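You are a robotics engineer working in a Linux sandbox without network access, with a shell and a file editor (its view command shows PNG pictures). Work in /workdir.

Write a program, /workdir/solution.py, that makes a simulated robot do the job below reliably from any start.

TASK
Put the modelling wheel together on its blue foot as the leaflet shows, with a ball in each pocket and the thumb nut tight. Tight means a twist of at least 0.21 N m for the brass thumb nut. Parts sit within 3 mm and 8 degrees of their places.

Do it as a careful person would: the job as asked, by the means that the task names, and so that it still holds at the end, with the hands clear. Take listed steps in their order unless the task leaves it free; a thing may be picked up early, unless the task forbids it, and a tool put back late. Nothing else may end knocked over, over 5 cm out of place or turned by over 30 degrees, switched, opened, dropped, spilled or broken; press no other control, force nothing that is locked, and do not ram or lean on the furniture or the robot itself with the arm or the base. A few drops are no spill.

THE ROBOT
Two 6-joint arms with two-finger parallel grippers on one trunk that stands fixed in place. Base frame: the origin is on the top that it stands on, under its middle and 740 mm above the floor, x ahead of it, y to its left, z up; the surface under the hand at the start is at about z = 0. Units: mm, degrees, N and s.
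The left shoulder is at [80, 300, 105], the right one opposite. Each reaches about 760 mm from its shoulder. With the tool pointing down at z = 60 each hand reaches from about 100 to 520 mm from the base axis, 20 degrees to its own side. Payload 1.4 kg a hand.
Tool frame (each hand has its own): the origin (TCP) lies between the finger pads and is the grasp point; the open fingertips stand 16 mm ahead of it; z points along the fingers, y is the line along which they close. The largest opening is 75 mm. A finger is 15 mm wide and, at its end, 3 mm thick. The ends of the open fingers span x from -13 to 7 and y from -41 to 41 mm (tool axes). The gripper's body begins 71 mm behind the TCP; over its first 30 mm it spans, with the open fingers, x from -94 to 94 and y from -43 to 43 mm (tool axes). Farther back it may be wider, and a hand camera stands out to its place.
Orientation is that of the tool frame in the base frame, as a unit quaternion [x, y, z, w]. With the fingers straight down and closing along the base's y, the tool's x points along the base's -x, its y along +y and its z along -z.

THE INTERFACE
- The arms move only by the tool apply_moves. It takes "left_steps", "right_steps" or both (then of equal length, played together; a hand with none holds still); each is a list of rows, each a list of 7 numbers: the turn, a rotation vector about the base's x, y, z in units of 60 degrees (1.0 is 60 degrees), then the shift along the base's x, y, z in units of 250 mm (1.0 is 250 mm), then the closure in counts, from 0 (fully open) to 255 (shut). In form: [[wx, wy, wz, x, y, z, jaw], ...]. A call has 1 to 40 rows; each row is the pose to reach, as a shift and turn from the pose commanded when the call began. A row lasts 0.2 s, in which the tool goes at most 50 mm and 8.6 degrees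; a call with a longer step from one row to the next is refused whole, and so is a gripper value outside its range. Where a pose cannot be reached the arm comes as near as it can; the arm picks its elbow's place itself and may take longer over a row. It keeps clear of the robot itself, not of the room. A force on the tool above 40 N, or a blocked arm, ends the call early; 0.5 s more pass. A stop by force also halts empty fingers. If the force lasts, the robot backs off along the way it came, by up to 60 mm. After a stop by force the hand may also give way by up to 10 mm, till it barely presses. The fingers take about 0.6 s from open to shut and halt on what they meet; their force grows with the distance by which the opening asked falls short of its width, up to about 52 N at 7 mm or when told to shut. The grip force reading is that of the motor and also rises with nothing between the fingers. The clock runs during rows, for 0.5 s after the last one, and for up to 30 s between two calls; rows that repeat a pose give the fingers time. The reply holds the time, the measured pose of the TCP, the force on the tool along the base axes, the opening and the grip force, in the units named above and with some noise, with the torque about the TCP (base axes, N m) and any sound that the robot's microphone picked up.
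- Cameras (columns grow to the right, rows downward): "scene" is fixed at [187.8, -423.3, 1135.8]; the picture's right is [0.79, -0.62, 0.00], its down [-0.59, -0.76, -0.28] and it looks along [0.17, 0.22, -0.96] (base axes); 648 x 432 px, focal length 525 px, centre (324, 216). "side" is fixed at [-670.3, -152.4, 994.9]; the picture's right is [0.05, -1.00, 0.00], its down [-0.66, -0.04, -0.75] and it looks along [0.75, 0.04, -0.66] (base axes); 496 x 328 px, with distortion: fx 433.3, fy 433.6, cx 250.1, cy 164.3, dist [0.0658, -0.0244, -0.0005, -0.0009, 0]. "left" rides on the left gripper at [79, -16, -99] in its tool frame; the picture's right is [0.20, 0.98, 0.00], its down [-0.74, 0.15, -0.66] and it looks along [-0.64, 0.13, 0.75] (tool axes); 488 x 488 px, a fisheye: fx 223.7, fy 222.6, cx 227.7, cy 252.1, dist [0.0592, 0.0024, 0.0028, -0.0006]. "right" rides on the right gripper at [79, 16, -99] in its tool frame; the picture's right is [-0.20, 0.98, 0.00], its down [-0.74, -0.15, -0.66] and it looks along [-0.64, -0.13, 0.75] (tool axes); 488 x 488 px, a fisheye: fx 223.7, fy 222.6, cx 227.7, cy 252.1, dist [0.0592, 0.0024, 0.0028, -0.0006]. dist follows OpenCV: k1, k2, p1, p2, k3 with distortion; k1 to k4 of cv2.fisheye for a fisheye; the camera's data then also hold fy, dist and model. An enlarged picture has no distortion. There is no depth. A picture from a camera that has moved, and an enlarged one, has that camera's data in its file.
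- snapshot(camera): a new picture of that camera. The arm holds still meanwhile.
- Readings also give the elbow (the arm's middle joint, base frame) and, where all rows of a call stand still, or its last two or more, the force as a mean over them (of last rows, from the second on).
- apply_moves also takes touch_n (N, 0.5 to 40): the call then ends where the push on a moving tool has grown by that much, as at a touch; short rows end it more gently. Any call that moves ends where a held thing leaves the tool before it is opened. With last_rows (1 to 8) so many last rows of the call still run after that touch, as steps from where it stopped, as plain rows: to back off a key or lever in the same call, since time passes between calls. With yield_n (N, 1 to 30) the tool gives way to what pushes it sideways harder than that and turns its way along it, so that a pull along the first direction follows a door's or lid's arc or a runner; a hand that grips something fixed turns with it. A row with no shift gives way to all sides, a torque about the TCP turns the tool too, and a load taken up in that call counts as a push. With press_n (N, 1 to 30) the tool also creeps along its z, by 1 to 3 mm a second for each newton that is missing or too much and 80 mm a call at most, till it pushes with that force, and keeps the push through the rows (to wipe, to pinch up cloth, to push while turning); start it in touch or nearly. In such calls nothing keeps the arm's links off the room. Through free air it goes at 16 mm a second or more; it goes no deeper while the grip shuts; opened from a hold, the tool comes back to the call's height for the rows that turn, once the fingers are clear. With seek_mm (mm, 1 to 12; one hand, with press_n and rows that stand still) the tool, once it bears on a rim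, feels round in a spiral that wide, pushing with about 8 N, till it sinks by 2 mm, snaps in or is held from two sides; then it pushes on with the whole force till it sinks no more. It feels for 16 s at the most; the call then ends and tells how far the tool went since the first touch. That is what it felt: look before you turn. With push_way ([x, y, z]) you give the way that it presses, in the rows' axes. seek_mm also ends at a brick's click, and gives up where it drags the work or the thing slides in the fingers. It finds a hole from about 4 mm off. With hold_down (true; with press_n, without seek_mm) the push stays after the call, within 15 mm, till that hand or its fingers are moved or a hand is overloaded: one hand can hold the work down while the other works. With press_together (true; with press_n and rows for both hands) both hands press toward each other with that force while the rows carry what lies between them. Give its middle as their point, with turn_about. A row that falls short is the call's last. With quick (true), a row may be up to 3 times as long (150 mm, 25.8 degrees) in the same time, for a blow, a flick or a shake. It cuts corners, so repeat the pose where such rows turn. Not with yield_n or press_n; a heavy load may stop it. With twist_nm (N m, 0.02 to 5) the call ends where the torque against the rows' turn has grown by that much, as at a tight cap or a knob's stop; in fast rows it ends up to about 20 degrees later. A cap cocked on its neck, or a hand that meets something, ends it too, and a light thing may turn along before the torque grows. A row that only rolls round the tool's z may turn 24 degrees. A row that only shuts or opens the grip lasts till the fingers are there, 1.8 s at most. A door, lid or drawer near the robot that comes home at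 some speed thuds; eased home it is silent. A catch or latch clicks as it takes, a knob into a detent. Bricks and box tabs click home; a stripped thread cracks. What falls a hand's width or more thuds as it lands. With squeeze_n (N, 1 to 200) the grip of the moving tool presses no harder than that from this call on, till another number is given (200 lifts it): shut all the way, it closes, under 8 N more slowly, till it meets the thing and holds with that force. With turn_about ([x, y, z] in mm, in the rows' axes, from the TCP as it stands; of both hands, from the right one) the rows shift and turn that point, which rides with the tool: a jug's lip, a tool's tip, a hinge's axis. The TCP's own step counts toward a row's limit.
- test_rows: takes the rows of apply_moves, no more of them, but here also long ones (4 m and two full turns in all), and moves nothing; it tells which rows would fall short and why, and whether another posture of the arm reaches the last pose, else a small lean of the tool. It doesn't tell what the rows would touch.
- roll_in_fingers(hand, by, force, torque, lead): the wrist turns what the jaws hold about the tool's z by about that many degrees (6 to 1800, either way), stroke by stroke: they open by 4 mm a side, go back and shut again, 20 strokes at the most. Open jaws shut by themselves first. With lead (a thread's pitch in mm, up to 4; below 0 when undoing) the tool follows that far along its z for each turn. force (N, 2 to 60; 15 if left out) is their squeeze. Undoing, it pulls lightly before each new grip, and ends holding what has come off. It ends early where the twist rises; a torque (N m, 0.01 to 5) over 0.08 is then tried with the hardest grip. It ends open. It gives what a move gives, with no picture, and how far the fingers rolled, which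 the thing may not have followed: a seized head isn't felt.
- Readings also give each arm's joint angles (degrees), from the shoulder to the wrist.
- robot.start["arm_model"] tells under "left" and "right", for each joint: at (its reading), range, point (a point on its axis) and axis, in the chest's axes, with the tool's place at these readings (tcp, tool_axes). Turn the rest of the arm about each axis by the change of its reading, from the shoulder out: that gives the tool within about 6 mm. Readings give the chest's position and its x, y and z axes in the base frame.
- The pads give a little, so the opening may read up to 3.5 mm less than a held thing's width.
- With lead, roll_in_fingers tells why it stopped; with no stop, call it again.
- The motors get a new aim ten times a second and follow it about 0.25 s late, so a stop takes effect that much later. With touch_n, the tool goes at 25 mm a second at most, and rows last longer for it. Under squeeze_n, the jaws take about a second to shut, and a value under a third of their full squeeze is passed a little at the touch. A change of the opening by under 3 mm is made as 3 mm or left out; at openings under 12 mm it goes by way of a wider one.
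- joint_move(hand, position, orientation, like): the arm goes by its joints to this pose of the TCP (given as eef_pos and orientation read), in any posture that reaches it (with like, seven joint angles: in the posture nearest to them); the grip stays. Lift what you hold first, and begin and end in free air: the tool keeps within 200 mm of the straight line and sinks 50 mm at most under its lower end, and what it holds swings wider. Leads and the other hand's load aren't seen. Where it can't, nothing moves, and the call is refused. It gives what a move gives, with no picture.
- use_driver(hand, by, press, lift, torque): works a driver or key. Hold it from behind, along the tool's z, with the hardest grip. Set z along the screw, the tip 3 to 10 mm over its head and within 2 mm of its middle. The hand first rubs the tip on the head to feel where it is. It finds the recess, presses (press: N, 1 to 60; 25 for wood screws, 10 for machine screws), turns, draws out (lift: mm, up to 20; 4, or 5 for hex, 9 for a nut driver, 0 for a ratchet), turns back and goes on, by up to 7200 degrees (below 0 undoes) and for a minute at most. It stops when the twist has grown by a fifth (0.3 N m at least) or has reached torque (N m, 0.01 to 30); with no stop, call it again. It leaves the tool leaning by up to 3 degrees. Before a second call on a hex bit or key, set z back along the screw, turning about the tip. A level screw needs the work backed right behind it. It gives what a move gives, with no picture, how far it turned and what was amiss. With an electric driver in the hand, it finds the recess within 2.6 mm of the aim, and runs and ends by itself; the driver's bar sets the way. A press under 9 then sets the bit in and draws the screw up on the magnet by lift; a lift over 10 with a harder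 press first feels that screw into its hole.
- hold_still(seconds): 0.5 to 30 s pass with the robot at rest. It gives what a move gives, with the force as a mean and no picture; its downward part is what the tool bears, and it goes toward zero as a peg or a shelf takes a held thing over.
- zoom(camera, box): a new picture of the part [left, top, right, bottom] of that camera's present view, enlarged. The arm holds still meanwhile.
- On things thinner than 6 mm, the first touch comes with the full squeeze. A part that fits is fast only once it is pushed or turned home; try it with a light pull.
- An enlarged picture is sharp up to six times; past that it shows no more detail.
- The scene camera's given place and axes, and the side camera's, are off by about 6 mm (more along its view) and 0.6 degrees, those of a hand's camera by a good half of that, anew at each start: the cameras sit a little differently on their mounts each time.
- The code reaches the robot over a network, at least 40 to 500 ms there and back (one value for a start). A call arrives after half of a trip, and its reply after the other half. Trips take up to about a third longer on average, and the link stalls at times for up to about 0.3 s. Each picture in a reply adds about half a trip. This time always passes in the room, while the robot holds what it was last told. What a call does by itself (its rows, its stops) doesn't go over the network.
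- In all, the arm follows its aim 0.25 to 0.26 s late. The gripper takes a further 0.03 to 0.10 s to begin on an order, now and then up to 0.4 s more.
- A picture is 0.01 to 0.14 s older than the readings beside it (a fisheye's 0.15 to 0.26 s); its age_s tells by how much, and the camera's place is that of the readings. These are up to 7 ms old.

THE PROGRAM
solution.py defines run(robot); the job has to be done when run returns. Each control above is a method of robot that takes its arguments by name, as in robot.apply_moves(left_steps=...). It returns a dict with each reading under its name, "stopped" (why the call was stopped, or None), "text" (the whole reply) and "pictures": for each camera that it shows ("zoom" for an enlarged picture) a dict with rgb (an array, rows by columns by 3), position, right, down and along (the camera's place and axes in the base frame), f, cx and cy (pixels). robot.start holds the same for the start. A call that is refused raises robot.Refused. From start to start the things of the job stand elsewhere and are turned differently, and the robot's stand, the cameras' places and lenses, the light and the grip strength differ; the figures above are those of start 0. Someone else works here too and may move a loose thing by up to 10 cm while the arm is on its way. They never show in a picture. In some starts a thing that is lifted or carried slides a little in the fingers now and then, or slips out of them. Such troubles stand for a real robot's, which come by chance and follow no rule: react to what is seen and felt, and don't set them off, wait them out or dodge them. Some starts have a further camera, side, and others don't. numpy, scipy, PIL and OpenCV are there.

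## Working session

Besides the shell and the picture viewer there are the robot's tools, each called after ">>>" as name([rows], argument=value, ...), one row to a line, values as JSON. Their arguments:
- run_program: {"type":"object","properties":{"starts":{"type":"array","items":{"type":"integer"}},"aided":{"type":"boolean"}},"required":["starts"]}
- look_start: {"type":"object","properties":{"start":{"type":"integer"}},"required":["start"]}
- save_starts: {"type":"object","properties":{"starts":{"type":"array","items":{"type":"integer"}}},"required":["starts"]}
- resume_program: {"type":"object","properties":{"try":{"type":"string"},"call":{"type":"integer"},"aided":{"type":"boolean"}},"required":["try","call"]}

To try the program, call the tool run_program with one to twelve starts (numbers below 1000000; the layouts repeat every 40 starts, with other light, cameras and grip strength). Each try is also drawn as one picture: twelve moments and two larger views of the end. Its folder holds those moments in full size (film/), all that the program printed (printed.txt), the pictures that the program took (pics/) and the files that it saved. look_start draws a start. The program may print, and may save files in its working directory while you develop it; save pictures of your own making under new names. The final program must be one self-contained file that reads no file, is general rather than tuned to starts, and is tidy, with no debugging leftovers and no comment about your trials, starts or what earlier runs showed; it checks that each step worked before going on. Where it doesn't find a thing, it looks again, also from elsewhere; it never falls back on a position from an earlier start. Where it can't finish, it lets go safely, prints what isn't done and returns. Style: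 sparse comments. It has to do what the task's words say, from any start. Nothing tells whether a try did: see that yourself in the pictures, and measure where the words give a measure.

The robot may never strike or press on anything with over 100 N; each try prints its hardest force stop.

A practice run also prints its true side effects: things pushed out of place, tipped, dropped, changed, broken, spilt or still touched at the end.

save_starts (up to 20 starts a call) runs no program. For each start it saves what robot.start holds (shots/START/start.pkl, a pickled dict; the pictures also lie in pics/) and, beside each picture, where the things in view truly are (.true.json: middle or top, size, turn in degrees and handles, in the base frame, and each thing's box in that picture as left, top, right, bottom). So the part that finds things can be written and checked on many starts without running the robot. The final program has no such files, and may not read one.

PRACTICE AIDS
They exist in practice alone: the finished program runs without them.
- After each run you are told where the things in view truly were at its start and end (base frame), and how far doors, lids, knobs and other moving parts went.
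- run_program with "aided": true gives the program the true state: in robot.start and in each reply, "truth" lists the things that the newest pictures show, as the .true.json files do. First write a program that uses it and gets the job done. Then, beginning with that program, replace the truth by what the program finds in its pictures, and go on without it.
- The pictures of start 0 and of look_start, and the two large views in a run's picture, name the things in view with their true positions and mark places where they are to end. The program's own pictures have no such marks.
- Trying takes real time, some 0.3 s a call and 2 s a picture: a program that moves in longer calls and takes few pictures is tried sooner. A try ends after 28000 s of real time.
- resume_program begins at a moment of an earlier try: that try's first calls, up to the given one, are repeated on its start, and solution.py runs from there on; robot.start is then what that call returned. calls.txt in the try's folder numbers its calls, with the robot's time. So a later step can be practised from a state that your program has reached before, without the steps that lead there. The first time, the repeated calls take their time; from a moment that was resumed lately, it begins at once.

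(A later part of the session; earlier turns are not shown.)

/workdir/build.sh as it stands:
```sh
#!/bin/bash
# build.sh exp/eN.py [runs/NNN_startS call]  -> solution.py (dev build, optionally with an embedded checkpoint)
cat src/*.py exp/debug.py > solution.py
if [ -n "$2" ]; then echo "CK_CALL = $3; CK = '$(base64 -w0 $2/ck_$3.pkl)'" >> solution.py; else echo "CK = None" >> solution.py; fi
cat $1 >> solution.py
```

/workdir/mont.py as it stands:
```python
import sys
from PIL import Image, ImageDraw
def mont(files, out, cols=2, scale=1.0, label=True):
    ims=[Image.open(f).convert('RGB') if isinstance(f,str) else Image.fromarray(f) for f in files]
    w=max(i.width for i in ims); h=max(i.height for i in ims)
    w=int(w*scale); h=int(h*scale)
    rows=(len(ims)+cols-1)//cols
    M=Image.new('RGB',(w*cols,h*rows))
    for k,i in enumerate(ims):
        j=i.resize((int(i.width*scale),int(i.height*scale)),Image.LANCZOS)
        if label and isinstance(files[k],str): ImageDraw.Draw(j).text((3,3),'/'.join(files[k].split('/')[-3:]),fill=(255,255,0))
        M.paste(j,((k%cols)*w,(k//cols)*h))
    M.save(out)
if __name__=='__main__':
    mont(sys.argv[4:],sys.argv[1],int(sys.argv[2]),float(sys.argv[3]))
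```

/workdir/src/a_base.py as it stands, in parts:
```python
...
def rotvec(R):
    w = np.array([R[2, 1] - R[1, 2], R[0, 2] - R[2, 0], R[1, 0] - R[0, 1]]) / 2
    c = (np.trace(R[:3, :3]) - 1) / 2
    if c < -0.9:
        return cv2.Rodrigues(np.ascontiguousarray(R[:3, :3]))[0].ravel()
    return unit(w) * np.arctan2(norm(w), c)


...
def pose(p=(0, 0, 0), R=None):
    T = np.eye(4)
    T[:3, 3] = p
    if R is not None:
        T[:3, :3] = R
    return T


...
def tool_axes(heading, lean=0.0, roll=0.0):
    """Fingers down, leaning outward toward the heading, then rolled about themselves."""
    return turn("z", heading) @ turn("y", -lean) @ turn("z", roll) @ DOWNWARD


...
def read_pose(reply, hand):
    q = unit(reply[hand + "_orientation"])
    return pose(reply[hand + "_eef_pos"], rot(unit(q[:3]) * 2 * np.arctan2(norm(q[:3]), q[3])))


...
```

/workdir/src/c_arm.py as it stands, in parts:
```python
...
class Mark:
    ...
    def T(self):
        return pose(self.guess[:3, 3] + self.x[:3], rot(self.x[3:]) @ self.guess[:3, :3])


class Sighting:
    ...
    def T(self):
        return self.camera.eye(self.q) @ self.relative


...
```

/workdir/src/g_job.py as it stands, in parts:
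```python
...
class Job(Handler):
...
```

View /tmp/m.png

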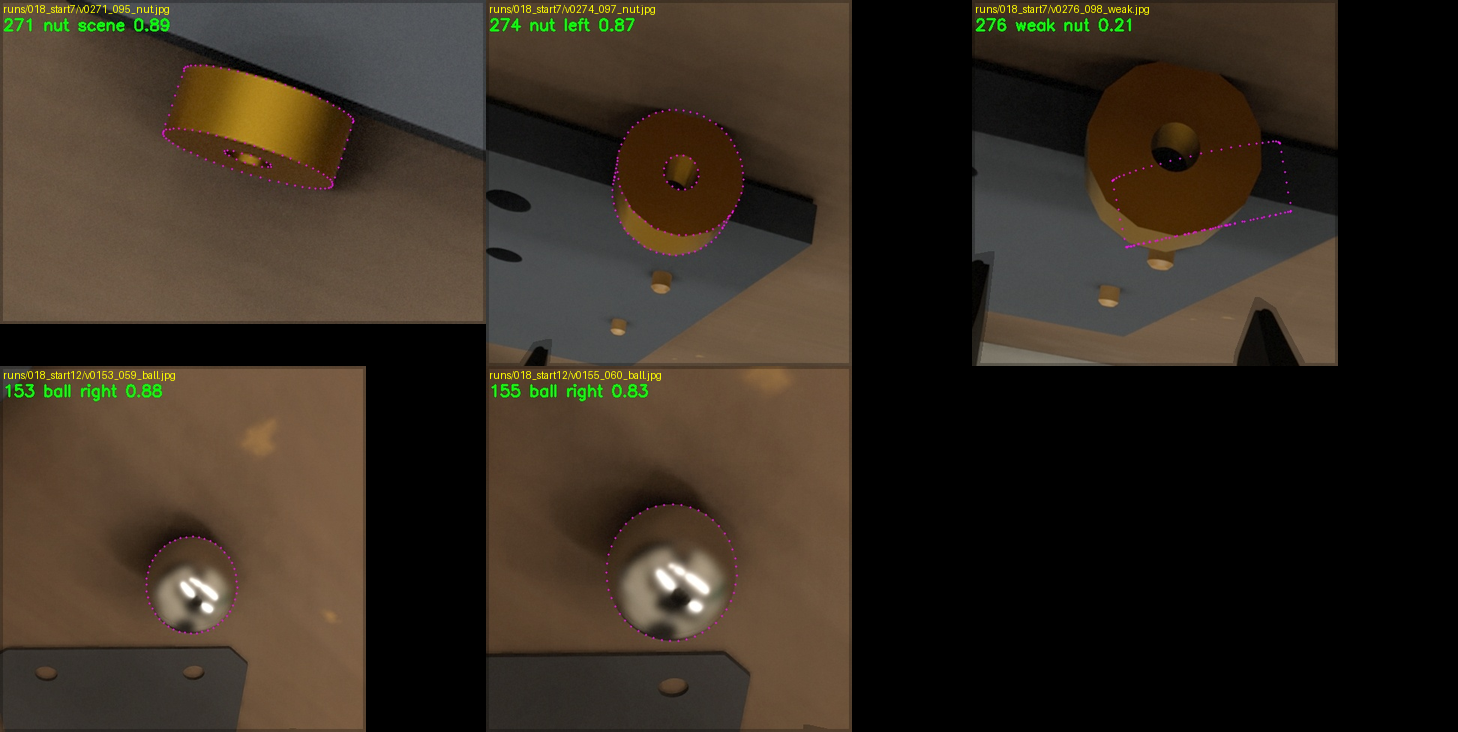

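```bash
cd /workdir && ls runs/018_start12/film | head -20; ls shots/12/pics shots/7/pics shots/0/pics | grep png; python3 mont.py /tmp/m.png 2 1 runs/018_start12/film/$(ls runs/018_start12/film | sed -n 5p) shots/12/pics/000_scene.png shots/0/pics/000_side.png  shots/7/pics/000_scene.png
cat > exp/e9.py <<'E'
def run(robot):
    job=Job(robot); arm=job.arms[0]; A=read_pose(robot.start,'right')
    def rows(Ts): return [np.r_[np.degrees(rotvec(T[:3, :3] @ A[:3, :3].T)) / 60, (T[:3, 3] - A[:3, 3]) / 250, 0].tolist() for T in Ts]
    Ts=[pose([x,0,z],tool_axes(80,10)) for x,z in ((250,150),(150,150),(80,150),(0,150),(250,150),(250,50),(0,50),(250,50))]
    r=robot.test_rows(right_steps=rows(Ts)); print(r)
    print({k:v for k,v in robot.start.items() if k not in('pictures','truth','text','arm_model') and not k.startswith(('left','right'))})
E
./build.sh exp/e9.py
```

```text
00_0s.png
01_45s.png
02_83s.png
03_106s.png
04_148s.png
05_212s.png
06_296s.png
07_412s.png
08_570s.png
09_667s.png
10_785s.png
11_878s.png
000_left.png
000_right.png
000_scene.png
000_side.png
000_left.png
000_right.png
000_scene.png
000_side.png
000_left.png
000_right.png
000_scene.png
000_side.png
```

View /tmp/m.png

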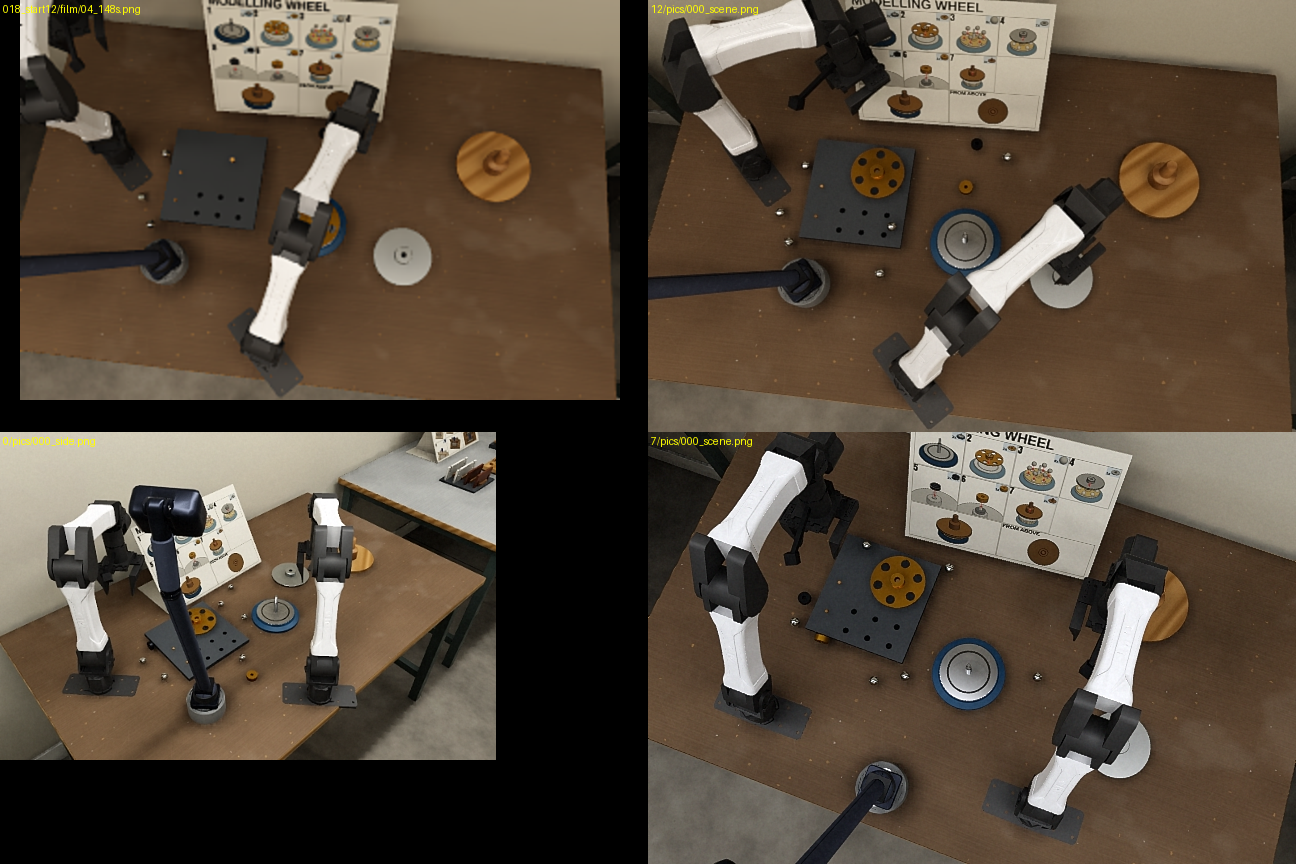

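>>> run_program(starts=[12], aided=true)

```text
start 12: the program ran to its end; ended at 0 s after 1 calls; force stops 0; side effects: none; picture: runs/020_start12/film.png
truly, at the start (base frame, mm): brass ball cage middle [269.0, 106.0, 24.0], turned -45.0 degrees; steel ball middle [218.0, -16.0, 24.0], turned -16.0 degrees; steel ball middle [23.0, 100.0, 10.0], turned -8.0 degrees; steel ball middle [151.0, 227.0, 10.0], turned -179.0 degrees; steel ball middle [44.0, 170.0, 10.0], turned -47.0 degrees; steel ball middle [137.0, -81.0, 10.0], turned -134.0 degrees; steel ball middle [523.0, -44.0, 10.0], turned 169.0 degrees; aluminium turning plate middle [440.0, -330.0, 12.0], turned 44.0 degrees; steel collar middle [491.0, 26.0, 5.0], turned 41.0 degrees; round plywood top middle [759.0, -300.0, 48.0], turned -3.0 degrees; brass thumb nut middle [405.0, -42.0, 6.0], turned -131.0 degrees; iron wheel foot middle [325.0, -141.0, 44.0], turned -45.0 degrees; bearing board middle [209.0, 99.0, 13.0], turned -45.0 degrees; leaflet middle [535.0, 175.0, 133.0], turned -43.0 degrees
truly, at the end (base frame, mm): brass ball cage middle [269.0, 106.0, 24.0], turned -45.0 degrees; steel ball middle [218.0, -16.0, 24.0], turned -16.0 degrees; steel ball middle [23.0, 100.0, 10.0], turned -8.0 degrees; steel ball middle [151.0, 227.0, 10.0], turned -179.0 degrees; steel ball middle [44.0, 170.0, 10.0], turned -47.0 degrees; steel ball middle [137.0, -81.0, 10.0], turned -134.0 degrees; steel ball middle [523.0, -44.0, 10.0], turned 169.0 degrees; aluminium turning plate middle [440.0, -330.0, 12.0], turned 44.0 degrees; steel collar middle [491.0, 26.0, 5.0], turned 41.0 degrees; round plywood top middle [759.0, -300.0, 48.0], turned -3.0 degrees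; brass thumb nut middle [405.0, -42.0, 6.0], turned -131.0 degrees; iron wheel foot middle [325.0, -141.0, 44.0], turned -45.0 degrees; bearing board middle [209.0, 99.0, 13.0], turned -45.0 degrees; leaflet middle [535.0, 175.0, 133.0], turned -43.0 degrees
{'stopped': None, 'text': "right hand would fall short: row 4, 7, 8 (row 4: the arm would meet the robot's body; short by 49.0 mm and 0.0 degrees; another posture of the arm reaches the last pose)", 'right hand would fall short': "row 4, 7, 8 (row 4: the arm would meet the robot's body; short by 49.0 mm and 0.0 degrees; another posture of the arm reaches the last pose)", 'truth': [{'name': 'brass ball cage', 'centre': [269.0, 106.0, 24.0], 'size': [117.0, 117.0, 19.0], 'yaw': -45.0, 'tilt': 0, 'foot_top_z': [14.0, 33.0]}, {'name': 'steel ball', 'centre': [218.0, -16.0, 24.0], 'size': [20.0, 20.0, 20.0], 'yaw': -16.0, 'tilt': 0, 'foot_top_z': [14.0, 34.0]}, {'name': 'steel ball', 'centre': [23.0, 100.0, 10.0], 'size': [20.0, 20.0, 20.0], 'yaw': -8.0, 'tilt': 0, 'foot_top_z': [0.0, 20.0]}, {'name': 'steel ball', 'centre': [151.0, 227.0, 10.0], 'size': [20.0, 20.0, 20.0], 'yaw': -179.0, 'tilt': 0, 'foot_top_z': [0.0, 20.0]}, {'name': 'steel ball', 'centre': [44.0, 170.0, 10.0], 'size': [20.0, 20.0, 20.0], 'yaw': -47.0, 'tilt': 0, 'foot_top_z': [0.0, 20.0]}, {'name': 'steel ball', 'centre': [137.0, -81.0, 10.0], 'size': [20.0, 20.0, 20.0], 'yaw': -134.0, 'tilt': 0, 'foot_top_z': [0.0, 20.0]}, {'name': 'steel ball', 'centre': [523.0, -44.0, 10.0], 'size': [20.0, 20.0, 20.0], 'yaw': 169.0, 'tilt': 0, 'foot_top_z': [0.0, 20.0]}, {'name': 'aluminium turning plate', 'centre': [440.0, -330.0, 12.0], 'size': [136.0, 136.0, 24.0], 'yaw': 44.0, 'tilt': 0, 'foot_top_z': [0.0, 24.0]}, {'name': 'steel collar', 'centre': [491.0, 26.0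, 5.0], 'size': [28.0, 28.0, 9.0], 'yaw': 41.0, 'tilt': 0, 'foot_top_z': [0.0, 9.0]}, {'name': 'round plywood top', 'centre': [759.0, -300.0, 48.0], 'size': [180.0, 180.0, 95.0], 'yaw': -3.0, 'tilt': 0, 'foot_top_z': [0.0, 95.0]}, {'name': 'brass thumb nut', 'centre': [405.0, -42.0, 6.0], 'size': [31.0, 31.0, 12.0], 'yaw': -131.0, 'tilt': 0, 'foot_top_z': [0.0, 12.0]}, {'name': 'iron wheel foot', 'centre': [325.0, -141.0, 44.0], 'size': [156.0, 156.0, 88.0], 'yaw': -45.0, 'tilt': 0, 'foot_top_z': [0.0, 88.0]}, {'name': 'bearing board', 'centre': [209.0, 99.0, 13.0], 'size': [225.0, 235.0, 26.0], 'yaw': -45.0, 'tilt': 0, 'foot_top_z': [0.0, 26.0]}, {'name': 'leaflet', 'centre': [535.0, 175.0, 133.0], 'size': [420.0, 193.0, 265.0], 'yaw': -43.0, 'tilt': 0, 'foot_top_z': [0.0, 265.0]}], 'pictures': {}}
{'stopped': None, 'clock': 0.0, 'chest position': [-0.1, 0.0, 105.0], 'chest axes': [[1.0, 0.0, 0.0], [0.0, 1.0, 0.0], [0.0, 0.0, 1.0]]}
```

```bash
cd /workdir && ls && wc -l src/*.py && cat build.sh
```

```text
__pycache__
build.sh
dev.py
ed1.py
edit.py
exp
mont.py
pics
plot.py
runs
shots
solution.py
src
start0
tmp
truth.py
  171 src/a_base.py
  311 src/b_vision.py
  278 src/c_arm.py
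  243 src/d_world.py
  284 src/e_rig.py
  165 src/f_plan.py
  408 src/g_job.py
 1860 total
#!/bin/bash
# build.sh exp/eN.py [runs/NNN_startS call]  -> solution.py (dev build, optionally with an embedded checkpoint)
cat src/*.py exp/debug.py > solution.py
if [ -n "$2" ]; then echo "CK_CALL = $3; CK = '$(base64 -w0 $2/ck_$3.pkl)'" >> solution.py; else echo "CK = None" >> solution.py; fi
cat $1 >> solution.py
```

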